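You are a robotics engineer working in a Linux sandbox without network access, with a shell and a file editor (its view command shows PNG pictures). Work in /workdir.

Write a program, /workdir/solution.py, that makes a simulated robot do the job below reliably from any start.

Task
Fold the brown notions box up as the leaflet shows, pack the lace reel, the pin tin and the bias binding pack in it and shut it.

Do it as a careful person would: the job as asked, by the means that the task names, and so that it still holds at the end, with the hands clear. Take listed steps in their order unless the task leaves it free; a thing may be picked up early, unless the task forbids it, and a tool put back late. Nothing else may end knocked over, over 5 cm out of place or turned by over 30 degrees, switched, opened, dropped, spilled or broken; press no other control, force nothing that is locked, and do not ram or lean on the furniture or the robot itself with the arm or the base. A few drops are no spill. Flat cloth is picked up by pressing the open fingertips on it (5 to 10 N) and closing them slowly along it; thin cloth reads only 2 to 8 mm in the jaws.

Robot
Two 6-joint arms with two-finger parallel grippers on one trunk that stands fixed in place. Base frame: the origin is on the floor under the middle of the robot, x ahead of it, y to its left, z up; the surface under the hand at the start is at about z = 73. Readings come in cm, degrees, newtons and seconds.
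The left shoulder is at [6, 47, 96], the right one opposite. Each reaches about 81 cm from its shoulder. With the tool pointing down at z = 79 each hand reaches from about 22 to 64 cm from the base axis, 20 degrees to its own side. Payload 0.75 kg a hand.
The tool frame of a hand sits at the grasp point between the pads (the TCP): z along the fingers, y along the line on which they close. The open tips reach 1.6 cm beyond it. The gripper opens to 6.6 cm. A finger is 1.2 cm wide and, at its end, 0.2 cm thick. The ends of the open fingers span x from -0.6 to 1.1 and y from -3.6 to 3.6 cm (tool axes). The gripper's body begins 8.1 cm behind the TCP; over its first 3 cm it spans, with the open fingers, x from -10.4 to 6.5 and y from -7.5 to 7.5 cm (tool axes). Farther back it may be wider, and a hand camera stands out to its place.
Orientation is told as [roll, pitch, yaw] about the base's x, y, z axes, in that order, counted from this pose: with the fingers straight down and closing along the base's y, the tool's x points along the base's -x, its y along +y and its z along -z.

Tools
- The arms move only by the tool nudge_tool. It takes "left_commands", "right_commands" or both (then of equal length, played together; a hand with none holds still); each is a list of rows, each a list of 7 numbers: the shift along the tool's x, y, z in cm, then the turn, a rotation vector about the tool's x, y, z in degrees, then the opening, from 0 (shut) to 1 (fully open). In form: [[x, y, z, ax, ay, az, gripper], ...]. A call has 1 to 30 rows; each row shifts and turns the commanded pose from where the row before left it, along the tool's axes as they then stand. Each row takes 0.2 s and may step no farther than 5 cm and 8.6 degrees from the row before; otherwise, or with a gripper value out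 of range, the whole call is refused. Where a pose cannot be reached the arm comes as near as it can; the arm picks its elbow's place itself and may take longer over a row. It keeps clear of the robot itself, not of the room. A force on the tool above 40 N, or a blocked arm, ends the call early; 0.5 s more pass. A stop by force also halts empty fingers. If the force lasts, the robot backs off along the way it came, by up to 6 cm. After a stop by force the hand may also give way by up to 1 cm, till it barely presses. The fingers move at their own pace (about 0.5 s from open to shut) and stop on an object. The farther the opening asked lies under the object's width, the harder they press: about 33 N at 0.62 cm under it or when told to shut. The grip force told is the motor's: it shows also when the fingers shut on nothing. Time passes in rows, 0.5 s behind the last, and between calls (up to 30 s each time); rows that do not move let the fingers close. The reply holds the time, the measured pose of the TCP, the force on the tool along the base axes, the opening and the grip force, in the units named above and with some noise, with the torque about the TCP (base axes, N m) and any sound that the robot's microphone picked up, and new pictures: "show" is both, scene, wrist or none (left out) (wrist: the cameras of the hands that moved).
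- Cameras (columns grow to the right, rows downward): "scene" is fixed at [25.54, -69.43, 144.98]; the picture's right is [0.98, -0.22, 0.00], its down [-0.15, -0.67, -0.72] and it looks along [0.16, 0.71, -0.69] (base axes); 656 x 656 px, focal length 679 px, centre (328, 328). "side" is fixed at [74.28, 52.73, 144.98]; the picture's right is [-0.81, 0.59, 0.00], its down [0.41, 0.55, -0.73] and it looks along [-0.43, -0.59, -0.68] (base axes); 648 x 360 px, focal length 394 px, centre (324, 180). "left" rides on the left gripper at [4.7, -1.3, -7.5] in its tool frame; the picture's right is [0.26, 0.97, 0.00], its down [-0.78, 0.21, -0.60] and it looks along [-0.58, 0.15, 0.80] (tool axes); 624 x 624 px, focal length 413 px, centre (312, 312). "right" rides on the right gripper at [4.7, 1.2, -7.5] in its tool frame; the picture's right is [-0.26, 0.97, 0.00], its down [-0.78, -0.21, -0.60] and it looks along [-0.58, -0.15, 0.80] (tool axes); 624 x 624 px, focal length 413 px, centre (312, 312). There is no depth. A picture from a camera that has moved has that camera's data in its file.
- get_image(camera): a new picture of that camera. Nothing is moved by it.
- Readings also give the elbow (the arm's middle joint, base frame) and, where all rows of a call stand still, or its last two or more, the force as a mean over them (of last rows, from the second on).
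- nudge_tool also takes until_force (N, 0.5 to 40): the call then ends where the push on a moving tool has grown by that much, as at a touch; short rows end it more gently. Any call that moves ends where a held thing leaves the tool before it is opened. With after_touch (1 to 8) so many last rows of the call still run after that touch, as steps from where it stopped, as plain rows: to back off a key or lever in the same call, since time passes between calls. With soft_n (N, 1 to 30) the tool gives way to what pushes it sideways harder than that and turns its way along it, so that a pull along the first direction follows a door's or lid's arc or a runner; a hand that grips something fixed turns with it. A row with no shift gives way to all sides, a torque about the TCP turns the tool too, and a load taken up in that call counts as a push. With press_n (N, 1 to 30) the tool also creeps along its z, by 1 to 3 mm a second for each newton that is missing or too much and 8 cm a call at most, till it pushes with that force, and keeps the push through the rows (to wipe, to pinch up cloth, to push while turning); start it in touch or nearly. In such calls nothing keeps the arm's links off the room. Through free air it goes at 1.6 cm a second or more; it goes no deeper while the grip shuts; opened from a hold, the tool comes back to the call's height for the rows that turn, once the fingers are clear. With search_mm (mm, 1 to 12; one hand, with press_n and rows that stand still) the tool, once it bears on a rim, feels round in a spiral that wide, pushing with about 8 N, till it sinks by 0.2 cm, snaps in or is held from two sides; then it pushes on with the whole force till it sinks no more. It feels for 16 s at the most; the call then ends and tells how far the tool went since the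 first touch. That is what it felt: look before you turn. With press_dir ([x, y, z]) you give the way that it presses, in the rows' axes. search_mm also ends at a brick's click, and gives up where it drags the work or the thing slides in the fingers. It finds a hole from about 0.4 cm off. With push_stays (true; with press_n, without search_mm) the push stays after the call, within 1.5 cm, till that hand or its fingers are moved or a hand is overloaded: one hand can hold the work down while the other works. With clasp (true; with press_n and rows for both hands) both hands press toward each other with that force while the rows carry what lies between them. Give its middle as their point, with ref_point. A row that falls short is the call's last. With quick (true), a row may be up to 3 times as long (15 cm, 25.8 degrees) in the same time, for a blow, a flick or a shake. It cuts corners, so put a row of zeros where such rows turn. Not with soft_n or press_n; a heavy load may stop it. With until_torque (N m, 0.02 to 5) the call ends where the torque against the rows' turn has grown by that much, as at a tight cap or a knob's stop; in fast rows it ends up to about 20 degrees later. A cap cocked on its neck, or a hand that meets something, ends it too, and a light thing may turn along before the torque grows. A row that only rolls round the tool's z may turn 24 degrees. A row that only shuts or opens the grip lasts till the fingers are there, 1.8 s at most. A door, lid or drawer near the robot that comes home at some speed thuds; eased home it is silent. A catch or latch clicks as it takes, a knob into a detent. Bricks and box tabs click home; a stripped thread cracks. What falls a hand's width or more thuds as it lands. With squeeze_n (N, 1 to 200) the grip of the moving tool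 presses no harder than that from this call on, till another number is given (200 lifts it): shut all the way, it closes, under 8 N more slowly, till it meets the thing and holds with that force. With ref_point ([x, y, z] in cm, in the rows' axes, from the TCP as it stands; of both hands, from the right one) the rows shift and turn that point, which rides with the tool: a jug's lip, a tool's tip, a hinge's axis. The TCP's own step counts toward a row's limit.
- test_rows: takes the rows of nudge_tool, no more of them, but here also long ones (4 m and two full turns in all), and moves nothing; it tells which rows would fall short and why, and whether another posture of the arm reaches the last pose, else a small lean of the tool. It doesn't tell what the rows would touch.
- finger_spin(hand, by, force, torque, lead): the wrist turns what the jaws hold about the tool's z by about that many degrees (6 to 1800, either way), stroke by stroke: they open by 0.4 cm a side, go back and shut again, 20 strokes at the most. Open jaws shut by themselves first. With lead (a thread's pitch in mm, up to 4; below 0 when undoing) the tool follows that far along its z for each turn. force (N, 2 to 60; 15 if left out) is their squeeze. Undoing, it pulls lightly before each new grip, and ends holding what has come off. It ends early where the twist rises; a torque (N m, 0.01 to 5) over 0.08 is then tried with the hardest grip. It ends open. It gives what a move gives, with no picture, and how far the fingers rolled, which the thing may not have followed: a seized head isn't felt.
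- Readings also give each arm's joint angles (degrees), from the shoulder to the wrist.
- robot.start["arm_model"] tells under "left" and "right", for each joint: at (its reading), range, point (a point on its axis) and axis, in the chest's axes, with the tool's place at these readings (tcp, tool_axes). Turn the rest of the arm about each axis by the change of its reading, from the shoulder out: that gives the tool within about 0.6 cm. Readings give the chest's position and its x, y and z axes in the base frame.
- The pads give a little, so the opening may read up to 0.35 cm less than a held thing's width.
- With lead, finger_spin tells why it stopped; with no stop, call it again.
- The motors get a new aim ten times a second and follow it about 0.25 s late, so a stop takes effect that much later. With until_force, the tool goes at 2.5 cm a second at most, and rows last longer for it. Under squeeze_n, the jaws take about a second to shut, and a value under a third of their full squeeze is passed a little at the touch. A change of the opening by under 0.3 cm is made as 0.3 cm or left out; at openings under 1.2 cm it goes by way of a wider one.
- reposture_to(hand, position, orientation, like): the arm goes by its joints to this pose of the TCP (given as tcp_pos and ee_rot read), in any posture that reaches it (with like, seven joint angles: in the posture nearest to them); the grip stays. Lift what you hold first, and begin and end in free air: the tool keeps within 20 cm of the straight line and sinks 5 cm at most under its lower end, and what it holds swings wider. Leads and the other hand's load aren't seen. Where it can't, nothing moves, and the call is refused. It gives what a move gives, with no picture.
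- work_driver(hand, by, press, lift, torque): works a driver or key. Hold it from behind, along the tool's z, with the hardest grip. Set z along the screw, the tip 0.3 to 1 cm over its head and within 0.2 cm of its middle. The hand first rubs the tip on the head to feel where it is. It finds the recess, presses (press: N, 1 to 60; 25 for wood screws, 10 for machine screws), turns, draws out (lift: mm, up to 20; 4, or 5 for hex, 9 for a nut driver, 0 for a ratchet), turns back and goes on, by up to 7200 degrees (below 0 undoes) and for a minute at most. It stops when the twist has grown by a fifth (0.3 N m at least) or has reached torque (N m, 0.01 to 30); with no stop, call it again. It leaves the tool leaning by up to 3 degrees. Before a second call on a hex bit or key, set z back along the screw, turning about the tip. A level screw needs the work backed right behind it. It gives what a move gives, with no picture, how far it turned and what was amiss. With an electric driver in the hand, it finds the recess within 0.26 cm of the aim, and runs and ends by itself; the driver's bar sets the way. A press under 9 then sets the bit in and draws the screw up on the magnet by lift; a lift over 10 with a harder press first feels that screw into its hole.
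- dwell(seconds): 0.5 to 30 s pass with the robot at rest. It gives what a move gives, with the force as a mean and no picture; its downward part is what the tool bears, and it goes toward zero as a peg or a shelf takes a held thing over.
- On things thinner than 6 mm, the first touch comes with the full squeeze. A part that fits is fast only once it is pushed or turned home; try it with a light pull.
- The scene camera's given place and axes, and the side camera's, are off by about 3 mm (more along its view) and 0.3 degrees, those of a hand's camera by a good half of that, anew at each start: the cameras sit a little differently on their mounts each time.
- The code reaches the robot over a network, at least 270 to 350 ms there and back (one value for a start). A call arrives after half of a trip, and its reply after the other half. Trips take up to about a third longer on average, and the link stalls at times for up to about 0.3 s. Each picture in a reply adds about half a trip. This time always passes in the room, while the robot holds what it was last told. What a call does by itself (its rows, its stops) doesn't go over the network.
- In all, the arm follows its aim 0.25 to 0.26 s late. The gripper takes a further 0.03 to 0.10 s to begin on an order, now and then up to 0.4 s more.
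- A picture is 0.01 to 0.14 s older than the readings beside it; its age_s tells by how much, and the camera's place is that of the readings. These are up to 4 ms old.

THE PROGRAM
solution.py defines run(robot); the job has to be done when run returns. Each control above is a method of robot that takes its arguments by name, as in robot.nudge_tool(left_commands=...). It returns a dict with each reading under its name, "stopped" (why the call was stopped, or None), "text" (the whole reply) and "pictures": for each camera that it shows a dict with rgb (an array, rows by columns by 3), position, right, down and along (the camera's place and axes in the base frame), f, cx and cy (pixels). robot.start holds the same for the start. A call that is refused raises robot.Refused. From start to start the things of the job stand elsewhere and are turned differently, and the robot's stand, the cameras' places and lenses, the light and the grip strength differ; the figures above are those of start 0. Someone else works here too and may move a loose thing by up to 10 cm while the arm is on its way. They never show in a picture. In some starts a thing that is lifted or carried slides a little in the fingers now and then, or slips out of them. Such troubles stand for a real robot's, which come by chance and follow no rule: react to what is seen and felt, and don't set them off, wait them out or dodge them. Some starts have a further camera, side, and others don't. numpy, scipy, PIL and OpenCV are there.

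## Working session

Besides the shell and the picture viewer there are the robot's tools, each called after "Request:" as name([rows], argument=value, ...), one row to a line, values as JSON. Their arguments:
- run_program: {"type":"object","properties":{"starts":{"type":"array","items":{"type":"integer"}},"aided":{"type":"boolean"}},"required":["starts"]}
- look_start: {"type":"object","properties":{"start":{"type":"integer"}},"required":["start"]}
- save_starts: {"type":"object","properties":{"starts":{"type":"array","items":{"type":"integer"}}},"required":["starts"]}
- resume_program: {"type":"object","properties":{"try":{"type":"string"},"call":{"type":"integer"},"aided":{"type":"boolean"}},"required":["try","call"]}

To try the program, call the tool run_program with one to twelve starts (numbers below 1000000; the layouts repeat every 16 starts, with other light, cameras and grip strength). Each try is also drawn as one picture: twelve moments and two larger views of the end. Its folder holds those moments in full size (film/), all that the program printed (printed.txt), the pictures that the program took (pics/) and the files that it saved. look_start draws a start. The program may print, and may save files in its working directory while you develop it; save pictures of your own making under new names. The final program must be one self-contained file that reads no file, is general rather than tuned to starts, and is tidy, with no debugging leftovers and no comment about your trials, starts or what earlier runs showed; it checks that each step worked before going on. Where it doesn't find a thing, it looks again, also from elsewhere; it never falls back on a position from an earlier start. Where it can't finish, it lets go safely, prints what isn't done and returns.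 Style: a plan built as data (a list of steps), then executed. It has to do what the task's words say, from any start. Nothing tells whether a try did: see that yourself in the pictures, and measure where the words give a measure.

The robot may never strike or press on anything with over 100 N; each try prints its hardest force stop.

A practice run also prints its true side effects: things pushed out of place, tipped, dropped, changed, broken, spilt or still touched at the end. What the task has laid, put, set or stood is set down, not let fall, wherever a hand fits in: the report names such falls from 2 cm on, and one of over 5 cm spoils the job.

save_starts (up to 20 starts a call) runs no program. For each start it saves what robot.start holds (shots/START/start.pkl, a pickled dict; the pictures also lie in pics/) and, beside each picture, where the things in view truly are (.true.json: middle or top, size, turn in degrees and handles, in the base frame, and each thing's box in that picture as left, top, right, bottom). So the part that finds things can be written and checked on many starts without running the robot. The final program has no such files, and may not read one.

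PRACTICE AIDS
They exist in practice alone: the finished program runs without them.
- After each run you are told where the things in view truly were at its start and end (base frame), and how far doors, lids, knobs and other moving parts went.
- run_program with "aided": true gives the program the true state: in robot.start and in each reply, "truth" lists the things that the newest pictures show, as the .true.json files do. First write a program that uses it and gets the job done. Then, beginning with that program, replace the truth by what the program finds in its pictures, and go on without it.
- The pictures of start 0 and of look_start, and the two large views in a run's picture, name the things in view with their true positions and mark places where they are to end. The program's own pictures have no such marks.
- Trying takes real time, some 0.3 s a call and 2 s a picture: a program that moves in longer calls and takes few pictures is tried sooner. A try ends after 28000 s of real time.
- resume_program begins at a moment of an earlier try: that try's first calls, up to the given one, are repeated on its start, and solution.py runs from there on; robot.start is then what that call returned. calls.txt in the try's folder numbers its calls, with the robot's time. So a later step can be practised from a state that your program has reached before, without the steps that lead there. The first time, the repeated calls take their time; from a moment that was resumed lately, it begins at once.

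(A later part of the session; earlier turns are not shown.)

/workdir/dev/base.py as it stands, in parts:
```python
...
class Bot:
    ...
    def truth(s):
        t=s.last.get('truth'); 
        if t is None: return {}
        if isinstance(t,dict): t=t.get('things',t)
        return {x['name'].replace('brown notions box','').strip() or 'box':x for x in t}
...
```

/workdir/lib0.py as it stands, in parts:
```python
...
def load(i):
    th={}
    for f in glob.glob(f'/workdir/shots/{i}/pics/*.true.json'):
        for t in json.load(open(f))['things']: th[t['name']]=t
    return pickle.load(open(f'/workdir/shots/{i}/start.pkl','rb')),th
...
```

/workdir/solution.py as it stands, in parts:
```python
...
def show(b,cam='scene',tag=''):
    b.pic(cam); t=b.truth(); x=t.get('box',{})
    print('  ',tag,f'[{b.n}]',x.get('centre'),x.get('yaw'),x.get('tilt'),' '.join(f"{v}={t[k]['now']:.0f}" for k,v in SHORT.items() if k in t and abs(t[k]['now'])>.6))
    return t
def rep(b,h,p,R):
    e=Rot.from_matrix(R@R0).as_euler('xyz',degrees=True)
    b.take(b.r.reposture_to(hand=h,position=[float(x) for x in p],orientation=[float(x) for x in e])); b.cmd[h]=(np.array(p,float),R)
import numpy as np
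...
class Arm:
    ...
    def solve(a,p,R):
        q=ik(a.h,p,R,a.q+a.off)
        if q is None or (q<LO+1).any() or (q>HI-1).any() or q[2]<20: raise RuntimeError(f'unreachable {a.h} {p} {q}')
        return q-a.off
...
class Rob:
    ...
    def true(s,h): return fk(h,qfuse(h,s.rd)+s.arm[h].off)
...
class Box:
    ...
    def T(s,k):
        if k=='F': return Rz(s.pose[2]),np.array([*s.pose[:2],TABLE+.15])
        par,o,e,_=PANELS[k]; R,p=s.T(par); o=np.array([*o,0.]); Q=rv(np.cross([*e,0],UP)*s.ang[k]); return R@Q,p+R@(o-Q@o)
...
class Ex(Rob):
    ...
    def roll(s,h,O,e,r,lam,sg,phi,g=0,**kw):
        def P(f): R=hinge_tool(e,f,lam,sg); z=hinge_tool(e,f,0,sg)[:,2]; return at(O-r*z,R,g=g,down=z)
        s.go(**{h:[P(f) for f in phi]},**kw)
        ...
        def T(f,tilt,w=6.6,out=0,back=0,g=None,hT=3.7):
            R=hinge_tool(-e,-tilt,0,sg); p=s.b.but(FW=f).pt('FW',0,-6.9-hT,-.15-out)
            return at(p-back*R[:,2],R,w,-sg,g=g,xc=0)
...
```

```bash
mkdir -p /workdir/src; cd /workdir/src; cat > 00_head.py <<'E'
"""Fold the notions box, pack the lace reel, the pin tin and the bias binding pack, and shut it.

The job is the list PLAN at the end of the file. Every step looks at the box with a hand camera,
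acts, looks again to check the result, and is repeated if the check fails.

Units are cm, degrees and newtons. The box has its own frame: u across, v from the front wall
toward the lid, z up from the middle of the floor card. Points of a panel are given as they lie in
the flat blank.
"""
import itertools
from collections import namedtuple
from functools import cached_property

import cv2
import numpy as np
from scipy.spatial import cKDTree
from scipy.spatial.transform import Rotation


class Trouble(Exception):
    """A step did not come out as it should."""


# ---------------------------------------------------------------------------------- geometry

X, Y, UP = np.eye(3)
TABLE = 73.0


def unit(vector):
    return np.asarray(vector, float) / np.linalg.norm(vector)


def cos(angle):
    return np.cos(np.radians(angle))


def sin(angle):
    return np.sin(np.radians(angle))


def atan(y, x):
    return np.degrees(np.arctan2(y, x))


def wrap(angle):
    return (angle + 180) % 360 - 180


def turn(vector):
    """The rotation matrix of a rotation vector."""
    return cv2.Rodrigues(np.radians(np.asarray(vector, float)))[0]


def turn_of(matrix):
    """The rotation vector of a rotation matrix."""
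    return Rotation.from_matrix(matrix).as_rotvec(degrees=True)


def heading(angle):
    return np.array([cos(angle), sin(angle), 0.0])


def grid(*axes):
    """All combinations of the given values, one to a row."""
    return np.stack(np.meshgrid(*axes, indexing="ij"), -1).reshape(-1, len(axes))


def span(half, step):
    """Values from -half to half, zero among them."""
    count = int(half / step)
    return np.arange(-count, count + 1) * step
E
cat > 20_box.py <<'E'


# ---------------------------------------------------------------------------------- the box

SKIN = 0.15  # half the thickness of the card

Panel = namedtuple("Panel", "parent hinge outward length outline")


def blank_panels():
    """The panels of the blank. Each outline runs anticlockwise and begins with the hinge."""
    middle = {
        "floor": (None, 0, 0, [(8.65, -6.9), (8.65, 6.9)]),
        "front wall": ("floor", -6.9, -1, [(8.65, -6.9), (8.65, -11.7)]),
        "wall top": ("front wall", -11.7, -1, [(8.3, -11.7), (8.3, -12.41)]),
        "inner wall": ("wall top", -12.41, -1, [(8.3, -12.41), (8.1, -17.1)]),
        "back wall": ("floor", 6.9, 1, [(8.65, 6.9), (8.65, 11.7)]),
        "lid": ("back wall", 11.7, 1, [(8.2, 11.7), (8.2, 24.5)]),
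        "flap": ("lid", 24.5, 1, [(7.7, 24.5), (6.6, 28.45)]),
    }
    paired = {
        "side": ("floor", (8.65, 0), (1, 0), 4.8, [(8.65, 6.57), (8.65, -6.57), (13.45, -6.57), (13.45, 6.57)]),
        "front ear": ("side", (8.65, -6.57), (0, -1), 6.0,
                      [(13.3, -6.57), (8.8, -6.57), (8.8, -12.5), (12.3, -12.5), (13.3, -10.5)]),
        "back ear": ("side", (8.65, 6.57), (0, 1), 5.4,
                     [(8.8, 6.57), (13.3, 6.57), (13.3, 10.1), (12.3, 12.0), (8.8, 12.0)]),
        "wing": ("lid", (8.2, 19.3), (1, 0), 4.0,
                 [(8.2, 23.7), (8.2, 12.1), (9.3, 12.5), (10.4, 13.4), (11.4, 14.8), (12.2, 16.5), (12.2, 22.2)]),
    }
    panels = {}
    for name, (parent, v, way, (near, far)) in middle.items():
        outline = np.array([(-near[0], near[1]), near, far, (-far[0], far[1])])
        if way < 0:
            outline = outline * [-1, 1]
        panels[name] = Panel(parent, v * Y, way * Y, abs(far[1] - near[1]), outline)
    for (name, (parent, hinge, outward, length, outline)), (word, way) in itertools.product(
            paired.items(), (("left", -1), ("right", 1))):
        outline = np.array(outline) * [way, 1]
        if way < 0:
            outline = np.roll(outline[::-1], 2, 0)
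        panels[f"{word} {name}"] = Panel(parent if parent in middle else f"{word} {parent}",
                                         np.array([way * hinge[0], hinge[1], 0]),
                                         np.array([way * outward[0], outward[1], 0]), length, outline)
    return panels


PANELS = blank_panels()
NAMES = list(PANELS)


class Box:
    """The place of the box (x, y, yaw) and the angle of each crease, 0 when flat."""

    def __init__(self, place, angles=None):
        self.place = np.array(place, float)
        self.angles = {name: 0.0 for name in PANELS} | (angles or {})
        self.frames = {}

    def __getitem__(self, name):
        return self.angles[name]

    def bent(self, angles):
        return Box(self.place, self.angles | angles)

    def moved(self, place):
        return Box(place, self.angles)

    def frame(self, name="floor"):
        """The rotation and shift that take points of the flat blank to where this panel has them."""
        if name not in self.frames:
            parent, hinge, outward, _, _ = PANELS[name]
            if parent is None:
                self.frames[name] = turn(UP * self.place[2]), np.array([*self.place[:2], TABLE + SKIN])
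            else:
                axes, origin = self.frame(parent)
                fold = turn(np.array([outward[1], -outward[0], 0]) * self.angles[name])
                self.frames[name] = axes @ fold, origin + axes @ (hinge - fold @ hinge)
        return self.frames[name]

    def point(self, name, u, v, z=0.0):
        axes, origin = self.frame(name)
        return origin + axes @ [u, v, z]

    def outside(self, name, distance, gap=0.0, along=0.0):
        """The point on a panel's outer face at a distance from its hinge, or a gap off that face."""
        _, hinge, outward, _, _ = PANELS[name]
        return self.point(name, *(hinge + distance * outward + along * np.cross(outward, UP) - (SKIN + gap) * UP))

    def normal(self, name):
        """The way that a panel moves when it is folded further."""
        return self.frame(name)[0][:, 2]

    def hinge(self, name):
        """The middle of a panel's hinge, and the way that the panel points when it is unfolded."""
        parent, hinge, outward, _, _ = PANELS[name]
        return self.point(parent, *hinge), self.frame(parent)[0] @ outward

    @property
    def across(self):
        return heading(self.place[2])

    @property
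    def backward(self):
        return heading(self.place[2] + 90)

    def footprint(self):
        """The corners of all panels, seen from above."""
        return np.array([self.point(name, *corner)[:2] for name in PANELS for corner in PANELS[name].outline])


def edge_samples(spacing=0.4):
    """Points along all panel edges: the panel, the point, the edge's outward normal, and the panel
    whose crease runs there (the floor's number for a free edge)."""
    rows = []
    for number, (name, panel) in enumerate(PANELS.items()):
        for index, (start, end) in enumerate(zip(panel.outline, np.roll(panel.outline, -1, 0))):
            length, way = np.linalg.norm(end - start), unit(end - start)
            for distance in np.arange(0.3, length - 0.25, spacing):
                point, normal = np.r_[start + distance * way, 0], np.array([way[1], -way[0], 0])
                joined = [k for k, child in enumerate(PANELS.values())
                          if child.parent == name and child.outward @ normal > 0.99]
                crease = number if index == 0 and panel.parent else joined[0] if joined else 0
                rows.append((number, point, normal, crease))
    return [np.array(column) for column in zip(*rows)]


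EDGE_PANEL, EDGE_POINT, EDGE_NORMAL, EDGE_CREASE = edge_samples()
E
cat > 30_vision.py <<'E'


# ---------------------------------------------------------------------------------- pictures

Camera = namedtuple("Camera", "position axes")
Edges = namedtuple("Edges", "index side pixel normal weight")
DIRECTIONS = 16
FINGER_HULL = [(x * half, y, 1.6 - depth) for depth, half, back in ((0, 0.7, 0.3), (6.7, 2.9, 3.0))
               for x in (-1, 1) for y in (-0.1, back)]


class View:
    """A picture with its camera. For a hand camera the pose follows the arm's calibration."""

    def __init__(self, picture, arm=None):
        self.rgb = np.asarray(picture["rgb"])
        self.focal = picture["f"]
        self.centre = np.array([picture["cx"], picture["cy"]]) - 0.5
        axes = np.column_stack([picture["right"], picture["down"], picture["along"]])
        self.given = Camera(np.array(picture["position"], float), Rotation.from_matrix(axes).as_matrix())
        self.arm = arm
        self.fingers = np.zeros(self.rgb.shape[:2], np.uint8)
        if arm:
            self.joints = arm.joints()
            position, axes = arm.forward(self.joints)
            self.mount = Camera(axes.T @ (self.given.position - position), axes.T @ self.given.axes)
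            for side in (-1, 1):
                corners = (np.array(FINGER_HULL) + [0, arm.width / 2, 0]) * [1, side, 1]
                cv2.fillConvexPoly(self.fingers, cv2.convexHull(np.int32(self.project(corners, self.mount))), 1)
            self.fingers = cv2.dilate(self.fingers, np.ones((9, 9), np.uint8))

    def camera(self, errors=None):
        if not self.arm:
            return self.given
        errors = self.arm.errors if errors is None else errors
        position, axes = self.arm.forward(self.joints + errors[:6])
        return Camera(position + axes @ (self.mount.position + errors[6:9]),
                      axes @ turn(errors[9:]) @ self.mount.axes)

    def project(self, points, camera):
        local = (points - camera.position) @ camera.axes
        return local[..., :2] / np.maximum(local[..., 2:], 0.3) * self.focal + self.centre

    def cells(self, pixels):
        """Rows and columns of pixels, and which of them lie in the picture and clear of the fingers."""
        height, width = self.fingers.shape
        column = np.clip(np.rint(pixels[..., 0]), 0, width - 1).astype(int)
        row = np.clip(np.rint(pixels[..., 1]), 0, height - 1).astype(int)
        inside = (column > 3) & (row > 3) & (column < width - 4) & (row < height - 4)
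        return (row, column), inside & (self.fingers[row, column] == 0)

    @cached_property
    def colours(self):
        """Masks for the colours of the table, the card and the three goods."""
        r, g, b = np.moveaxis(cv2.GaussianBlur(self.rgb.astype(np.float32), (0, 0), 1.0), 2, 0)
        table = (g - r > 0.06 * (g + r) + 1) & (g > 0.72 * b)
        glare = np.minimum(np.minimum(r, g), b) > 215
        return {"table": table,
                "card": ((r - b > 0.05 * (r + b) + 2) & (g > 0.62 * r) & (g > b)) | (glare & ~table),
                "red": (r > 1.35 * g + 8) & (r > 1.2 * b) & (b > 0.75 * g),
                "purple": (b > 1.2 * g + 6) & (r > 1.03 * g),
                "pale": ~table & (np.minimum(np.minimum(r, g), b) > 0.7 * np.maximum(r, b)) & (r > 85)}

    @cached_property
    def contours(self):
        """Edge pixels with their normals, each once for either sense."""
        image = cv2.GaussianBlur(np.sqrt(self.rgb.astype(np.float32)) * 16, (0, 0), 1.1)
        dx, dy = cv2.Sobel(image, cv2.CV_32F, 1, 0), cv2.Sobel(image, cv2.CV_32F, 0, 1)
        strongest = np.argmax(dx * dx + dy * dy, 2)[..., None]
        dx, dy = (np.take_along_axis(d, strongest, 2)[..., 0] for d in (dx, dy))
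        found = cv2.Canny(dx.astype(np.int16), dy.astype(np.int16), 18, 36, L2gradient=True)
        row, column = np.nonzero((found > 0) & (self.fingers == 0))
        normal = np.c_[dx[row, column], dy[row, column]]
        normal /= np.linalg.norm(normal, axis=1)[:, None]
        return np.tile(np.c_[column, row], (2, 1)).astype(float), np.vstack([normal, -normal])

    def outlines(self, mask):
        """The edges that have the given mask on their inner side."""
        pixel, normal = self.contours
        keep = mask[self.cells(pixel - 3 * normal)[0]]
        return Outlines(pixel[keep], normal[keep], mask.shape)

    @cached_property
    def card(self):
        return self.outlines(self.colours["card"])


class Outlines:
    """Directed edges of a picture, ready to be searched."""

    def __init__(self, pixel, normal, shape):
        self.pixel, self.normal, self.shape = pixel, normal, shape

    @staticmethod
    def direction(normal):
        return atan(normal[..., 1], normal[..., 0]) * DIRECTIONS / 360

    @cached_property
    def distances(self):
        """For each direction, how far every pixel is from an edge that faces this way."""
        maps = []
        for number in range(DIRECTIONS):
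            near = np.abs(wrap((self.direction(self.normal) - number) * 360 / DIRECTIONS)) < 22
            blank = np.ones(self.shape, np.uint8)
            blank[tuple(self.pixel[near].astype(int).T[::-1])] = 0
            maps.append(cv2.distanceTransform(blank, cv2.DIST_L2, 3).clip(0, 250).astype(np.uint8))
        return np.array(maps)

    def distance(self, cells, normal):
        return self.distances[(np.rint(self.direction(normal)).astype(int) % DIRECTIONS, *cells)].astype(np.float32)

    def nearest(self, pixel, normal, gate):
        """The edge pixels that match the given ones, and which of those have a match."""
        if not len(self.pixel) or not len(pixel):
            return pixel, np.zeros(len(pixel), bool)
        scale = 2 * gate
        tree = cKDTree(np.c_[self.pixel, scale * self.normal])
        distance, index = tree.query(np.c_[pixel, scale * normal], distance_upper_bound=1.2 * gate)
        return self.pixel[np.minimum(index, len(self.pixel) - 1)], np.isfinite(distance)


# ---------------------------------------------------------------------------------- seeing the box

def panel_frames(box):
    frames = [box.frame(name) for name in PANELS]
    return np.array([axes for axes, _ in frames]), np.array([origin for _, origin in frames])


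def edge_points(box, index, side):
    """Where edge samples are in the room, on the panel's inner (side 1) or outer (side -1) face."""
    axes, origin = (part[EDGE_PANEL[index]] for part in panel_frames(box))
    return origin + np.einsum("nij,nj->ni", axes, EDGE_POINT[index] + SKIN * side[:, None] * UP)


def hidden(box, points, owner, eye):
    """Which points lie behind another panel, seen from the eye."""
    covered = np.zeros(len(points), bool)
    for number, (name, panel) in enumerate(PANELS.items()):
        axes, origin = box.frame(name)
        start, ends = (eye - origin) @ axes, (points - origin) @ axes
        through = np.nonzero((ends[:, 2] * np.sign(start[2]) < -0.05) & (owner != number) & ~covered)[0]
        hit = start[:2] + (ends[through, :2] - start[:2]) * (start[2] / (start[2] - ends[through, 2:]))
        sides = np.roll(panel.outline, -1, 0) - panel.outline
        offset = hit[:, None] - panel.outline
        covered[through] = (sides[:, 0] * offset[..., 1] - sides[:, 1] * offset[..., 0] > 0).all(1)
    return covered


def box_edges(box, view, camera, crop=True):
    """The edges of the box that a view should show."""
    folded = np.array([abs(angle) > 40 for angle in box.angles.values()])
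    index = np.nonzero((EDGE_CREASE == 0) | folded[EDGE_CREASE])[0]
    axes = panel_frames(box)[0][EDGE_PANEL[index]]
    face, outward = axes[:, :, 2], np.einsum("nij,nj->ni", axes, EDGE_NORMAL[index])
    sight = camera.position - edge_points(box, index, np.zeros(len(index)))
    sight /= np.linalg.norm(sight, axis=1)[:, None]
    facing, free = (sight * face).sum(1), EDGE_CREASE[index] == 0
    side = np.where(facing > 0, 1.0, -1.0)
    rim = free & ((sight * outward).sum(1) > 0.45)
    index, side, face, outward = (np.concatenate([a, b[rim]]) for a, b in (
        (index, index), (side, -side), (face, face), (outward, outward)))
    weight = np.r_[np.where(free, 1.0, 0.4), np.full(rim.sum(), 0.4)]
    points = edge_points(box, index, side)
    pixel = view.project(points, camera)
    tangent = view.project(points + 0.05 * np.cross(face, outward), camera) - pixel
    length = np.linalg.norm(tangent, axis=1) + 1e-9
    away = view.project(points + 0.05 * (outward + 0.3 * side[:, None] * face), camera) - pixel
    away[:len(rim)] = (view.project(points + 0.05 * outward, camera) - pixel)[:len(rim)]
    normal = tangent[:, ::-1] * [1, -1] / length[:, None]
    normal *= np.where((normal * away).sum(1) < 0, -1, 1)[:, None]
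    keep = ~hidden(box, points, EDGE_PANEL[index], camera.position)
    if crop:
        keep &= view.cells(pixel)[1] & (length > 0.06)
    return Edges(index[keep], side[keep], pixel[keep], normal[keep], weight[keep])


def agreement(view, pixel, normal, weight, blur):
    """How well model edges lie on the card's edges in a view: the gain and the weight that counted."""
    cells, shown = view.cells(pixel)
    inner = view.cells(pixel - 4 * normal)[0]
    counted = weight * shown * (view.colours["card"][inner] | view.colours["table"][inner])
    return (counted * np.exp(-0.5 * (view.card.distance(cells, normal) / blur) ** 2)).sum(-1), counted.sum(-1)


def box_agreement(box, views, names=NAMES, blur=2.5):
    total = np.zeros(2)
    for view in views:
        edges = box_edges(box, view, view.camera())
        chosen = np.isin(EDGE_PANEL[edges.index], [NAMES.index(name) for name in names])
        total += agreement(view, edges.pixel[chosen], edges.normal[chosen], edges.weight[chosen], blur)
    return total


def search_place(box, views, places, blur):
    """The best of many places for the box as it is folded. The blur is in cm."""
    score = np.zeros(len(places))
    for view in views:
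        camera = view.camera()
        edges = box_edges(box, view, camera, crop=False)
        chosen = np.nonzero(edges.weight == 1)[0]
        chosen = chosen[::len(chosen) // 110 + 1]
        index, side = edges.index[chosen], edges.side[chosen]
        home = box.moved((0, 0, 0))
        points = edge_points(home, index, side)
        outward = np.einsum("nij,nj->ni", panel_frames(home)[0][EDGE_PANEL[index]], EDGE_NORMAL[index])
        tangent = np.cross(panel_frames(home)[0][EDGE_PANEL[index], :, 2] * side[:, None], outward)
        scale = view.focal / np.linalg.norm(box.point("floor", 0, 0) - camera.position)
        for yaw in np.unique(places[:, 2]):
            rows = np.nonzero(places[:, 2] == yaw)[0]
            spot = points @ turn(UP * yaw).T + (places[rows] * [1, 1, 0])[:, None]
            pixel = view.project(spot, camera)
            step = view.project(spot + 0.05 * tangent @ turn(UP * yaw).T, camera) - pixel
            normal = step[..., ::-1] * [-1, 1] / (np.linalg.norm(step, axis=-1, keepdims=True) + 1e-9)
            gain, counted = agreement(view, pixel, normal, 1.0, blur * scale)
            score[rows] += gain - 0.4 * counted
    return box.moved(places[np.argmax(score)])


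def register(views, state, spread, gates):
    """Fit parameters so that the box's edges meet those of the views.

    state maps the parameters to the box and the views' cameras; spread says how far from zero each
    is expected to be. The gates are the pixel distances within which edges are paired, round by round.
    """
    values = np.zeros(len(spread))
    for gate in gates:
        box, cameras = state(values)
        pairs = []
        for view, camera in zip(views, cameras):
            edges = box_edges(box, view, camera)
            target, paired = view.card.nearest(edges.pixel, edges.normal, gate)
            pairs.append(Edges(*(part[paired] for part in edges._replace(pixel=target))))

        def misfit(trial):
            box, cameras = state(trial)
            return np.concatenate([
                ((view.project(edge_points(box, pair.index, pair.side), camera) - pair.pixel) * pair.normal).sum(1)
                for view, camera, pair in zip(views, cameras, pairs)])

        error = misfit(values)
        slope = np.array([misfit(values + 0.01 * step) - error for step in np.diag(spread)]).T / 0.01
        weight = np.concatenate([pair.weight for pair in pairs]) / (1 + (3 * error / gate) ** 2) / (1 + gate)
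        curvature = slope.T @ (weight[:, None] * slope) + np.eye(len(spread))
        values -= spread * np.linalg.solve(curvature, slope.T @ (weight * error) + values / spread)
    return values


def fit_box(box, views, shift=0.5, bend=1.5, loose=(), gates=(14, 10, 7, 5, 4, 3, 3)):
    """Refine the place of the box and its angles; the loose creases may change more than the rest."""
    cameras = [view.camera() for view in views]
    names = [name for name in NAMES[1:] if name in loose or box[name]] if bend else []

    def state(values):
        return Box(box.place + values[:3], box.angles | {
            name: box[name] + value for name, value in zip(names, values[3:])}), cameras

    spread = np.r_[shift, shift, 3 * shift, [8.0 if name in loose else bend for name in names]]
    return state(register(views, state, spread, gates))[0]


def find_blank(views):
    """Search the whole table for the flat blank."""
    places = grid(np.arange(28, 60, 1.5), np.arange(-30, 30, 1.5), np.arange(-90, 270, 6.0))
    box = search_place(Box((42, 0, 0)), views, places, 1.3)
    return fit_box(box, views, shift=2.0)
E
cd /workdir; cat > build.sh <<'E'
#!/bin/bash
# build.sh [extra dev files] -> solution.py ; lib.py is the same without extras
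cd /workdir; cat src/[0-9]*.py > lib.py; cat lib.py "$@" > solution.py; python3 -c "import ast;ast.parse(open('solution.py').read())"
E
chmod +x build.sh; cat src/[0-9]*.py > lib.py
cat > dev/t1.py <<'E'
import sys,pickle,json,time; sys.path.insert(0,'.')
from lib import *
np.set_printoptions(precision=2,suppress=True,linewidth=200)
def draw(box,view,cam=None):
    im=view.rgb.copy(); im[view.fingers>0]=im[view.fingers>0]//2+np.uint8([0,0,100]); p,n=view.card.pixel.astype(int),view.card.normal; im[p[:,1],p[:,0]]=(0,255,0)
    e=box_edges(box,view,cam or view.camera())
    for q,n,w in zip(e.pixel,e.normal,e.weight): cv2.line(im,tuple(np.int32(q*16)),tuple(np.int32((q+3*n)*16)),(255,0,255) if w==1 else (255,0,0),1,cv2.LINE_AA,4)
    return im
def sheet(ims,cols,sz,name='tmp/s.png'):
    out=[]
    for a in ims:
        k=sz/max(a.shape[:2]); a=cv2.resize(a,None,fx=k,fy=k,interpolation=cv2.INTER_AREA); o=np.zeros((sz,sz,3),np.uint8); o[:a.shape[0],:a.shape[1]]=a[:sz,:sz]; out.append(o)
    while len(out)%cols: out.append(out[0]*0)
    cv2.imwrite(name,np.vstack([np.hstack(out[i:i+cols]) for i in range(0,len(out),cols)])[...,::-1])
if __name__=='__main__':
    ims=[]
    for i in range(16):
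        s=pickle.load(open(f'shots/{i}/start.pkl','rb')); t=json.load(open(f'shots/{i}/pics/000_scene.true.json')); t=[x for x in t if x['name']=='brown notions box'][0]
        V=[View(s['pictures']['scene'])]; t0=time.time(); b=find_blank(V); a=box_agreement(b,V)
        print(i,b.place-[*t['centre'][:2],t['yaw']],a,round(a[0]/a[1],2),round(time.time()-t0,1),s['chest position']); ims.append(draw(b,V[0]))
    sheet([ims[i] for i in(0,11,13,15)],2,656)
E
python3 dev/t1.py
```

```text
Traceback (most recent call last):
  File "/workdir/dev/t1.py", line 18, in <module>
    s=pickle.load(open(f'shots/{i}/start.pkl','rb')); t=json.load(open(f'shots/{i}/pics/000_scene.true.json')); t=[x for x in t if x['name']=='brown notions box'][0]
                                                                                                                                   ~^^^^^^^^
TypeError: string indices must be integers, not 'str'
```

```bash
cd /workdir; sed -i "s/t=\[x for x in t if/t=[x for x in t['things'] if/" dev/t1.py; python3 dev/t1.py
```

```text
0 [-0.34 -0.02  0.3 ] [427.99 431.4 ] 0.99 1.3 [-0.01, -0.0, 95.99]
1 [-0.32 -0.24  0.18] [452.82 455.4 ] 0.99 1.2 [0.01, 0.0, 95.99]
2 [-0.14 -0.62 -0.23] [463.71 466.4 ] 0.99 1.4 [-0.01, 0.01, 95.99]
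3 [ 0.01  0.11 -0.14] [427.11 433.6 ] 0.99 1.2 [0.01, -0.01, 96.0]
4 [-0.04 -0.48  0.31] [447.65 451.8 ] 0.99 1.2 [0.0, -0.01, 96.0]
5 [ 0.34 -0.26 -0.02] [411.6 415. ] 0.99 1.2 [-0.02, -0.01, 96.0]
6 [-0.21 -0.6   0.59] [395.71 409.  ] 0.97 1.1 [0.01, 0.01, 95.99]
7 [ 0.68  0.57 -0.2 ] [427.34 429.  ] 1.0 1.3 [0.02, -0.01, 96.0]
8 [-0.21  0.49 -0.49] [452.3 456.4] 0.99 1.1 [0.0, 0.01, 96.02]
9 [-0.3   0.02  0.  ] [443.99 455.6 ] 0.97 1.1 [-0.0, -0.0, 96.01]
10 [ 0.85  0.02 -0.08] [438.  440.8] 0.99 1.4 [0.01, -0.0, 96.01]
11 [-0.05  0.12 -0.17] [228.22 234.  ] 0.98 1.3 [0.01, -0.02, 96.01]
12 [-0.12  0.21  0.71] [440.42 465.4 ] 0.95 1.3 [0.01, -0.01, 96.0]
13 [ 0.26  0.21 -0.97] [403.92 424.6 ] 0.95 1.5 [0.02, -0.0, 96.01]
14 [ 0.34  0.2  -0.2 ] [436.81 441.2 ] 0.99 1.4 [-0.01, 0.01, 96.0]
15 [ 0.02 -0.25  0.09] [281.91 284.  ] 0.99 1.4 [-0.02, 0.01, 96.0]
```

View /workdir/tmp/s.png

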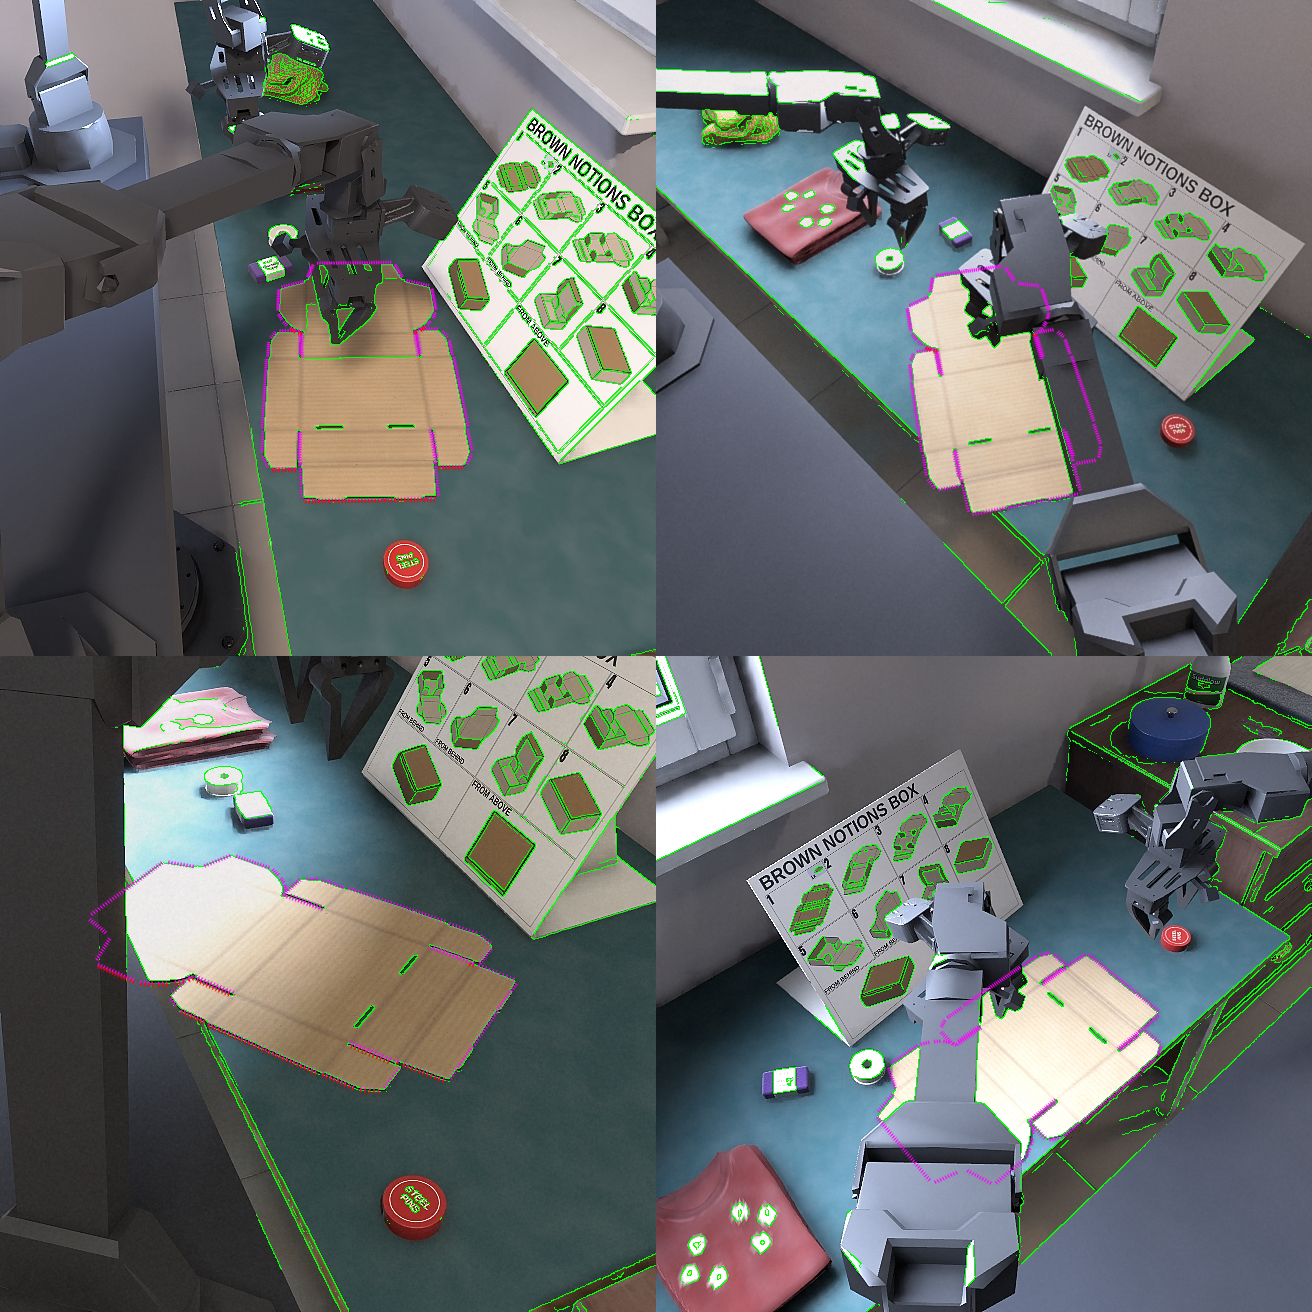

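```bash
cd /workdir/src; cat > 10_arm.py <<'E'


# ---------------------------------------------------------------------------------- the arms

TIP = 1.6  # from the TCP to the fingertips
OPEN = 6.6
TOOL = 19.97  # from the wrist to the TCP
UPPER_ARM = np.array([5.955, 0, 30])
FOREARM = 30.0
LOWEST = np.array([-175, -104, 20, -175, -105, -175])
HIGHEST = np.array([175, 70, 178, 175, 126, 175])
GIVE = np.array([0.87, 0.26, 0.2, 0.69, 0.33, 8.0])  # degrees that each joint yields to a N m
ERROR_SPREAD = np.r_[[1.5] * 6, [0.2] * 3, [0.2] * 3]  # joint zeros, camera shift, camera turn
FINGERS_DOWN = np.diag([-1.0, 1.0, -1.0])


class Aim(namedtuple("Aim", "position axes width load")):
    """A true pose for the tool, an opening, and the force and torque that the tool will meet there."""

    def shifted(self, shift):
        return self._replace(position=self.position + shift)

    def raised(self, height):
        return self.shifted(height * UP).free()

    def opened(self, width):
        return self._replace(width=width)

    def free(self):
        return self._replace(load=np.zeros(6))

    def against(self, force, point=None):
        lever = TIP * self.axes[:, 2] if point is None else point - self.position
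        return self._replace(load=np.r_[force, np.cross(lever, force)])


def tool_axes(pointing, closing):
    pointing = unit(pointing)
    closing = unit(closing - pointing * (closing @ pointing))
    return np.column_stack([np.cross(closing, pointing), closing, pointing])


def fingertip(point, axes, width=0.0, finger=0, corner=0.0, force=(0, 0, 0)):
    """The aim that brings one fingertip (finger -1 or 1), or the middle between both, to a point."""
    position = point - axes @ [corner, finger * width / 2, TIP]
    return Aim(position, axes, width, None).against(np.asarray(force, float), point)


def low_corner(axes, down=-UP):
    """Where along the tool's x a fingertip first touches a surface that lies in the given direction."""
    return 0.6 * np.clip(axes[:, 0] @ down / 0.05, -1, 1)


class Arm:
    """Kinematics and motion of one arm. Its joints are soft and their zeros are off, so every command
    is corrected for the calibrated zeros, for gravity, for friction and for the expected load."""

    def __init__(self, link, name, side):
        self.link, self.name, self.side = link, name, side
        model = link.readings["arm_model"][name]
        self.shoulder = np.round(link.readings["chest position"], 1) + model["point"][1]
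        self.signs = np.array([-side, 1, 1, -side, 1, -side])
        self.errors = np.zeros(12)
        self.opening = min(self.width, OPEN)
        self.steady = self.stale = False
        self.adopt()

    def reading(self, name):
        return self.link.readings[f"{self.name}_{name}"]

    @property
    def width(self):
        return self.reading("width")

    def read_pose(self):
        axes = Rotation.from_euler("xyz", self.reading("ee_rot"), degrees=True).as_matrix() @ FINGERS_DOWN
        return np.array(self.reading("tcp_pos")), axes

    def adopt(self):
        """Take the present pose as the target."""
        self.target, self.command = self.joints(), self.read_pose()
        self.friction, self.load, self.drifted = np.zeros(6), np.zeros(6), True

    def chain(self, joints):
        waist = turn(UP * joints[0])
        upper = waist @ turn(Y * joints[1])
        elbow = self.shoulder + upper @ UPPER_ARM
        fore = upper @ turn(Y * joints[2])
        wrist = elbow + FOREARM * fore[:, 2]
        rolled = fore @ turn(UP * joints[3])
        tool = rolled @ turn(Y * joints[4]) @ turn(UP * joints[5])
        pivots = np.array([self.shoulder, self.shoulder, elbow, elbow, wrist, wrist])
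        axes = np.array([UP, waist[:, 1], waist[:, 1], fore[:, 2], rolled[:, 1], tool[:, 2]])
        return wrist + TOOL * tool[:, 2], tool, pivots, axes

    def forward(self, joints):
        return self.chain(joints)[:2]

    def jacobian(self, joints):
        position, _, pivots, axes = self.chain(joints)
        return np.vstack([np.cross(axes, position - pivots).T, axes.T])

    def stretch(self, aim):
        return np.linalg.norm(aim.position - TOOL * aim.axes[:, 2] - self.shoulder)

    def inverse(self, position, axes, near=None):
        """True joint angles for a pose, or None where it is out of reach."""
        wrist = position - TOOL * axes[:, 2] - self.shoulder
        upper, offset = np.linalg.norm(UPPER_ARM), atan(UPPER_ARM[0], UPPER_ARM[2])
        bend = (wrist @ wrist - upper ** 2 - FOREARM ** 2) / (2 * upper * FOREARM)
        if abs(bend) > 1:
            return None
        bend = np.degrees(np.arccos(bend))
        waist = atan(wrist[1], wrist[0])
        lift = atan(np.hypot(*wrist[:2]), wrist[2]) - atan(FOREARM * sin(bend), upper + FOREARM * cos(bend)) - offset
        rest = (turn(UP * waist) @ turn(Y * (lift + bend + offset))).T @ axes
        joints = np.array([waist, lift, bend + offset, atan(rest[1, 2], rest[0, 2]),
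                           atan(np.hypot(rest[0, 2], rest[1, 2]), rest[2, 2]), atan(rest[2, 1], -rest[2, 0])])
        flipped = wrap(joints * [1, 1, 1, 1, -1, 1] + [0, 0, 0, 180, 0, 180])
        if near is not None and np.abs(flipped - near).sum() < np.abs(joints - near).sum():
            joints = flipped
        return joints if (joints > LOWEST + 1).all() and (joints < HIGHEST - 1).all() else None

    def reaches(self, aims, stretch=57.5):
        """Whether the arm can pass through these aims with some play left in every joint."""
        path = [self.inverse(aim.position, aim.axes) for aim in aims]
        if any(joints is None for joints in path) or max(map(self.stretch, aims)) > stretch:
            return False
        path = np.array(path)
        return bool((path[:, 3:] > [-120, 12, -165]).all() and (path[:, 3:] < [120, 120, 165]).all()
                    and (np.abs(np.diff(path, axis=0)) < 120).all())

    def joints(self):
        """The joint readings, sharpened by the finer reading of the tool's pose."""
        joints = np.array(self.reading("joint angles"), float)[[0, 1, 3, 4, 5, 6]] * self.signs
        position, axes = self.forward(joints)
        read_position, read_axes = self.read_pose()
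        slope = np.vstack([self.jacobian(joints) * np.r_[[np.radians(2.5)] * 3, 1, 1, 1][:, None], np.eye(6)])
        misfit = np.r_[2.5 * (read_position - position), turn_of(read_axes @ axes.T), np.zeros(6)]
        return joints + np.linalg.lstsq(slope, misfit, rcond=None)[0]

    def pose(self):
        """Where the tool truly is."""
        return Aim(*self.forward(self.joints() + self.errors[:6]), self.width, np.zeros(6))

    def aim(self):
        """Where the tool is meant to be."""
        return Aim(*self.forward(self.target + self.errors[:6]), self.opening, self.load)

    def solve(self, position, axes, near=None):
        joints = self.inverse(position, axes, None if near is None else near + self.errors[:6])
        if joints is None:
            raise Trouble(f"the {self.name} hand cannot reach {np.round(position)}")
        return joints - self.errors[:6]

    def ordered_pose(self):
        """The pose to command so that the arm comes to rest at its target."""
        _, tool, pivots, axes = self.chain(self.target)
        masses = ((0.8, (pivots[1] + pivots[2]) / 2), (0.7, (pivots[2] + pivots[4]) / 2),
                  (0.9, pivots[4] + 7 * tool[:, 2]))
        shoulder, elbow = (sum(np.cross(centre - pivots[joint], -0.0981 * mass * UP) @ axes[joint]
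                               for mass, centre in masses[joint - 1:]) for joint in (1, 2))
        sag = np.array([0, 0.145 * shoulder, 0.11 * elbow, 0, 0, 0])
        sticking = self.friction * [0.12, 0.35 + 0.055 * abs(shoulder), 0.3, 0.15, 0.2, 0.15]
        yielding = GIVE * (self.jacobian(self.target).T @ self.load) / 100
        return self.forward(self.target - sag + sticking - yielding)

    def advance(self, joints, opening, load):
        if not self.steady:
            self.friction = np.clip(self.friction + (joints - self.target) / 0.12, -1, 1)
        self.target, self.opening, self.load = joints, opening, load
        return (*self.ordered_pose(), opening)

    def row_to(self, position, axes, opening):
        """The row that takes the command to a pose, or as far toward it as a row may go."""
        old_position, old_axes = self.command
        shift, spin = old_axes.T @ (position - old_position), turn_of(old_axes.T @ axes)
        share = 1 / max(1, np.linalg.norm(shift) / 4.9, np.linalg.norm(spin) / 8.5)
        self.command = old_position + old_axes @ shift * share, old_axes @ turn(spin * share)
        return [*map(float, np.r_[shift, spin] * share), float(np.clip(opening / OPEN, 0, 1))]

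    def rows_needed(self, aim, step, spin):
        start = self.aim()
        return max(1, np.linalg.norm(aim.position - start.position) / step,
                   np.linalg.norm(turn_of(start.axes.T @ aim.axes)) / spin,
                   np.linalg.norm((aim.load - start.load)[:3]) / 5)

    def glide(self, aim, count):
        """Commands for a straight move to an aim."""
        start = self.aim()
        spin = turn_of(start.axes.T @ aim.axes)
        return [self.advance(self.solve(start.position + share * (aim.position - start.position),
                                        start.axes @ turn(share * spin), self.target),
                             aim.width, start.load + share * (aim.load - start.load))
                for share in np.arange(1, count + 1) / count]

    def go(self, *aims, **options):
        return self.link.move({self: aims}, **options)

    def press(self, force, *aims, way=-UP, **options):
        """Go through the aims while the tool bears with a force."""
        direction = [float(x) for x in aims[len(aims) // 2].axes.T @ way]
        self.drifted = True
        return self.go(*aims, press_n=float(force), press_dir=direction, **options)

    def settle(self):
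        """Set the command afresh, in free air, after it has crept or been reset."""
        self.steady, self.load, self.friction = False, np.zeros(6), np.sign(self.target - self.joints())
        position, axes = self.ordered_pose()
        angles = Rotation.from_matrix(axes @ FINGERS_DOWN).as_euler("xyz", degrees=True)
        self.link.call("reposture_to", hand=self.name, position=position.tolist(), orientation=angles.tolist(),
                       like=np.insert(self.target * self.signs, 2, 0).tolist())
        self.command, self.drifted = (position, axes), False

    def rise(self, height):
        """Lift the fingertips straight up to a height."""
        aim = self.aim()
        self.steady = False
        lift = height - (aim.position + TIP * aim.axes[:, 2])[2]
        if lift > 0.3:
            self.go(aim.free(), self.within_reach(aim.raised(lift)), step=3)
        if self.drifted:
            self.settle()

    def within_reach(self, aim):
        """The aim, drawn in toward the shoulder as far as the arm needs."""
        inward = unit((self.shoulder - aim.position) * [1, 1, 0])
        while self.stretch(aim) > 59.3 and (self.shoulder - aim.position) @ inward > 10:
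            aim = aim.shifted(0.5 * inward)
        return aim

    def travel(self, aim, height=82.0, **options):
        """Rise, swing over by the joints with the fingertips above a height, and come down to the aim."""
        self.rise(height)
        above = self.within_reach(aim.raised(max(0, height - (aim.position + TIP * aim.axes[:, 2])[2])))
        start, goal = self.target, self.solve(above.position, above.axes)
        count = int(max(self.rows_needed(above, 4, 7), np.abs(goal - start).max() / 6)) + 1
        path = []
        for share in np.arange(1, count + 1) / count:
            position, axes = self.forward(start + share * (goal - start) + self.errors[:6])
            lack = max(0, height - (position + TIP * axes[:, 2])[2])
            path.append(self.within_reach(Aim(position + lack * UP, axes, aim.width, np.zeros(6))))
        if np.linalg.norm(above.position - aim.position) > 0.01:
            path.append(aim.free())
        self.go(*path, step=4.5, spin=8, **options)

    def picture(self):
        return View(self.link.call("get_image", camera=self.name)["pictures"][self.name], self)


class Link:
    """The robot with its two arms and its latest readings."""

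    def __init__(self, robot):
        self.robot, self.readings, self.sounds = robot, dict(robot.start), ""
        self.arms = [Arm(self, "left", 1), Arm(self, "right", -1)]

    def call(self, control, **arguments):
        try:
            reply = getattr(self.robot, control)(**arguments)
        except self.robot.Refused as refusal:
            for arm in self.arms:
                arm.drifted = True
            raise Trouble(f"{control} was refused: {refusal}") from refusal
        self.readings.update(reply)
        self.sounds += reply.get("heard") or ""
        return reply

    def fixed_views(self):
        names = [name for name in self.robot.start["pictures"] if name not in ("left", "right")]
        return [View(self.call("get_image", camera=name)["pictures"][name]) for name in names]

    def move(self, ways, step=2.5, spin=5.0, **options):
        """Take one or both arms through their aims, in step with each other."""
        commands = {arm: [] for arm in ways}
        try:
            for index in range(max(map(len, ways.values()))):
                aims = {arm: way[min(index, len(way) - 1)] for arm, way in ways.items()}
                count = int(np.ceil(max(arm.rows_needed(aim, step, spin) for arm, aim in aims.items()) - 1e-3))
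                for arm, aim in aims.items():
                    commands[arm] += arm.glide(aim, count)
        except Trouble:
            for arm in ways:
                arm.target, arm.load, arm.drifted = arm.joints(), np.zeros(6), True
            raise
        done, total = 0, len(next(iter(commands.values())))
        while done < total:
            self.restore([arm for arm in self.arms if arm not in ways])
            reply = self.call("nudge_tool", **options, **{
                f"{arm.name}_commands": [arm.row_to(*command) for command in planned[done:done + 30]]
                for arm, planned in commands.items()})
            stopped = reply["stopped"] or ""
            if stopped:
                for arm in self.arms:
                    arm.command, arm.drifted, arm.stale = arm.read_pose(), True, arm not in ways
            if "left the tool" in stopped:
                done += int(stopped.split("row ")[1].split()[0])
            elif stopped or "out of reach" in reply["text"]:
                for arm in ways:
                    arm.adopt()
                raise Trouble(stopped or "an arm fell short of its aim")
            else:
                done += 30

    def restore(self, arms):
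        """A stop resets both commands; give an idle arm its own back, so that it goes on holding."""
        for arm in arms:
            if arm.stale:
                arm.stale = False
                command = (*arm.ordered_pose(), arm.opening)
                self.call("nudge_tool", **{f"{arm.name}_commands": [arm.row_to(*command) for _ in range(2)]})
E
cat > 35_calib.py <<'E'


def guess_errors(box, views):
    """A first guess at an arm's joint zeros: the best of many that are drawn at random."""
    guesses = np.random.default_rng(0).normal(size=(1200, 12)) * ERROR_SPREAD * (np.arange(12) < 6)
    score = np.zeros(len(guesses))
    for view in views:
        edges = box_edges(box, view, view.camera())
        points, normal = edge_points(box, edges.index[::4], edges.side[::4]), edges.normal[::4]
        pixel = np.array([view.project(points, view.camera(guess)) for guess in guesses])
        score += agreement(view, pixel, np.broadcast_to(normal, pixel.shape), 1.0, 10.0)[0]
    return guesses[np.argmax(score)]


def fit_calibration(box, arms, views):
    """Fit both arms' joint zeros and camera mounts, and the place of the flat blank, to the views."""
    first = np.concatenate([guess_errors(box, [view for view in views if view.arm is arm][:4]) for arm in arms])

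    def state(values):
        errors = dict(zip(arms, values[3:].reshape(2, 12)))
        return box.moved(box.place + values[:3]), [view.camera(errors[view.arm]) for view in views]

    values = register(views, state, np.r_[1.0, 1.0, 1.0, ERROR_SPREAD, ERROR_SPREAD],
                      (40, 30, 22, 16, 12, 8, 6, 4, 3, 3, 2.5, 2.5), np.r_[0, 0, 0, first])
    for arm, errors in zip(arms, values[3:].reshape(2, 12)):
        arm.errors = errors
    return state(values)[0]
E
python3 - <<'E'
s=open('30_vision.py').read()
s=s.replace("def register(views, state, spread, gates):","def register(views, state, spread, gates, first=0.0):").replace("values = np.zeros(len(spread))\n","values = np.zeros(len(spread)) + first\n")
open('30_vision.py','w').write(s)
E
cat > 50_job.py <<'E'


# ---------------------------------------------------------------------------------- looking

SIGHT = unit([-0.4, 0, 0.92])  # the clearest line of sight of a hand camera, in tool axes
EYE = np.array([4.7, 0, -7.5])

# roll of the tool, lean along the arm, lean across it, distance of the camera
CALIBRATION_VIEWS = [(0, 0, 0, 32), (75, 10, 0, 23), (0, 20, 35, 25), (-75, 10, 0, 23),
                     (0, 20, -35, 25), (0, 35, 0, 26), (-125, 20, 0, 27), (40, -10, -15, 22)]


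def arm_axes(arm, point, lean=0.0, sideways=0.0, roll=0.0):
    """Tool axes that lean away from the shoulder, and sideways, on the way to a point."""
    ahead = unit((point - arm.shoulder) * [1, 1, 0])
    axes = tool_axes(-UP, np.cross(UP, ahead))
    return turn(ahead * sideways * arm.side) @ axes @ turn(-Y * lean) @ turn(UP * roll * arm.side)


def looking_at(arm, point, axes, distance):
    """The aim from which the open hand's camera sees a point, or as near to it as the arm reaches."""
    aim = Aim(point - axes @ (EYE + distance * SIGHT), axes, OPEN, np.zeros(6))
    inward = unit((arm.shoulder - point) * [1, 1, 0])
    while arm.stretch(aim) > 57:
        aim = aim.shifted(inward)
    return aim


def resting(arm):
    position = np.array([30, 33 * arm.side, 99.0])
    return Aim(position, tool_axes(-UP, Y), OPEN, np.zeros(6))


class Job:
    """What is known of the box and the goods, and which hand has which part."""

    def __init__(self, robot):
        self.link = Link(robot)
        self.arms = self.link.arms
        self.box = None


def rest(job, *arms):
    for arm in arms or job.arms:
        arm.travel(resting(arm), height=90)


def calibrate(job):
    """Find the blank, look at it from several sides with each hand, and learn the arms' errors."""
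    rest(job)
    box = find_blank(job.link.fixed_views())
    views = []
    for arm in job.arms:
        spot = min((box.point("floor", 0, v) for v in (-6, 17)), key=lambda p: np.linalg.norm(p - arm.shoulder))
        spot[0] = min(spot[0], 44)
        views.append(arm.picture())
        for roll, lean, sideways, distance in CALIBRATION_VIEWS:
            aim = looking_at(arm, spot, arm_axes(arm, spot, lean, sideways, roll), distance)
            if arm.reaches([aim]):
                arm.travel(aim)
                arm.go(aim)
                views.append(arm.picture())
        rest(job, arm)
    job.box = fit_calibration(box, job.arms, views)
    job.views = views
E
cat > dev_log.py <<'E'


# ---- development only
import pickle, time, sys
np.set_printoptions(precision=2, suppress=True, linewidth=220)
SHORT={'left side':'LS','right side':'RS','left front ear':'LF','right front ear':'RF','left back ear':'LB','right back ear':'RB','front wall':'FW','wall top':'WT','inner wall':'IW','back wall':'BW','lid':'LID','left wing':'LW','right wing':'RW','flap':'FL'}
class Dev: n=0; truth={}; log=None; tag=''; now={}; base=0
_call=Link.call
def call(self,control,**kw):
    r=_call(self,control,**kw); Dev.n+=1
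    ex=[l for l in r['text'].split('\n') if l.startswith(('stopped','heard')) or 'out of reach' in l] if control!='test_rows' else []
    if ex: print(f'   #{Dev.n}',[e[:150] for e in ex])
    if r.get('pictures'):
        t=r.get('truth') or []
        t=t.get('things',t) if isinstance(t,dict) else t
        Dev.now={x['name'].replace('brown notions box','').strip().replace('lid flap','flap').replace('lid wing','wing') or 'box':x for x in t}; Dev.truth.update(Dev.now)
        if Dev.log is None: Dev.log=open('log.pkl','wb')
        pickle.dump(dict(n=Dev.n,tag=Dev.tag,rd={k:v for k,v in self.readings.items() if k not in('pictures','truth','text')},pics={k:{a:b for a,b in p.items() if a!='rgb'} for k,p in r['pictures'].items()},truth=Dev.now,errors=[a.errors for a in self.arms],box=(Dev.job.box.place,Dev.job.box.angles) if getattr(Dev,'job',None) and Dev.job.box else None),Dev.log); Dev.log.flush()
    return r
Link.call=call
def true_place(t):
    if 'box' not in t: return None
    return np.array([*t['box']['centre'][:2],t['box']['yaw']])
def compare(job,tag=''):
    b=job.box; p=true_place(Dev.now); d=''
    if p is not None: d=b.place-p; d[2]=(d[2]+90)%180-90; d=d.round(1)
    print(f"  {tag} #{Dev.n} t={job.link.readings['time_s']:.0f}",b.place.round(1),d,' '.join(f"{s}={b[k]:.0f}"+(f"/{Dev.now[k]['now']:.0f}" if k in Dev.now and abs(Dev.now[k]['now']-b[k])>2.5 else '') for k,s in SHORT.items() if abs(b[k])>.6 or (k in Dev.now and abs(Dev.now[k]['now'])>2.5)))
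E
cat > ../dev/r1.py <<'E'
def run(robot):
    job=Dev.job=Job(robot); calibrate(job); compare(job)
    for a in job.arms: print(a.errors)
    print([ (round(g/max(c,1),2),int(c)) for g,c in (box_agreement(job.box,[v],blur=1.5) for v in job.views)])
    for a in job.arms:
        for y in (14,): a.travel(resting(a).shifted(Y*(y-33)*a.side)); a.picture(); rest(job,a)
E
cd ..; ./build.sh src/dev_log.py dev/r1.py; python3 - <<'E'
import pickle,sys; sys.path.insert(0,'.')
from lib import *
class R: start=pickle.load(open('shots/9/start.pkl','rb'))
l=Link(R)
for a in l.arms:
    print(a.shoulder,a.joints(),a.pose().position,a.read_pose()[0],a.solve(*a.read_pose()))
    for spot in ([44,-10*-a.side,73],[44,-10*a.side,73]):
      spot=np.array(spot,float)
      for roll,lean,side,d in CALIBRATION_VIEWS:
        aim=looking_at(a,spot,arm_axes(a,spot,lean,side,roll),d); print(aim.position.round(),(aim.position-20*aim.axes[:,2]).round(),a.reaches([aim]),a.inverse(*aim[:2]).round())
E
```

```text
[ 6. 47. 96.] [-4.22188702e+01  1.32084812e+01  7.99327121e+01 -7.17680249e-02
  8.76849137e+01 -4.21065315e+01] [ 37.32418345  18.54441183 102.23385531] [ 37.31  18.55 102.22] [-4.22449828e+01  1.31494114e+01  8.00427546e+01 -3.18909988e-02
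  8.75882033e+01 -4.21408057e+01]
[38. 16. 95.] [ 38.  16. 115.] True [-44.  20.  84.   0.  76.  -0.]
[45. 16. 86.] [ 42.  18. 106.] True [-39.  29.  89.  -1.  53.  81.]
[32. 12. 83.] [19.  9. 99.] True [-71.  27. 108.  52.  54. -55.]
[38.  9. 86.] [ 36.  12. 106.] True [-50.  29.  89.   1.  53. -81.]
[42. 22. 83.] [44. 35. 99.] True [-18.  27. 108. -52.  54.  55.]Traceback (most recent call last):
  File "<stdin>", line 10, in <module>
AttributeError: 'NoneType' object has no attribute 'round'
```

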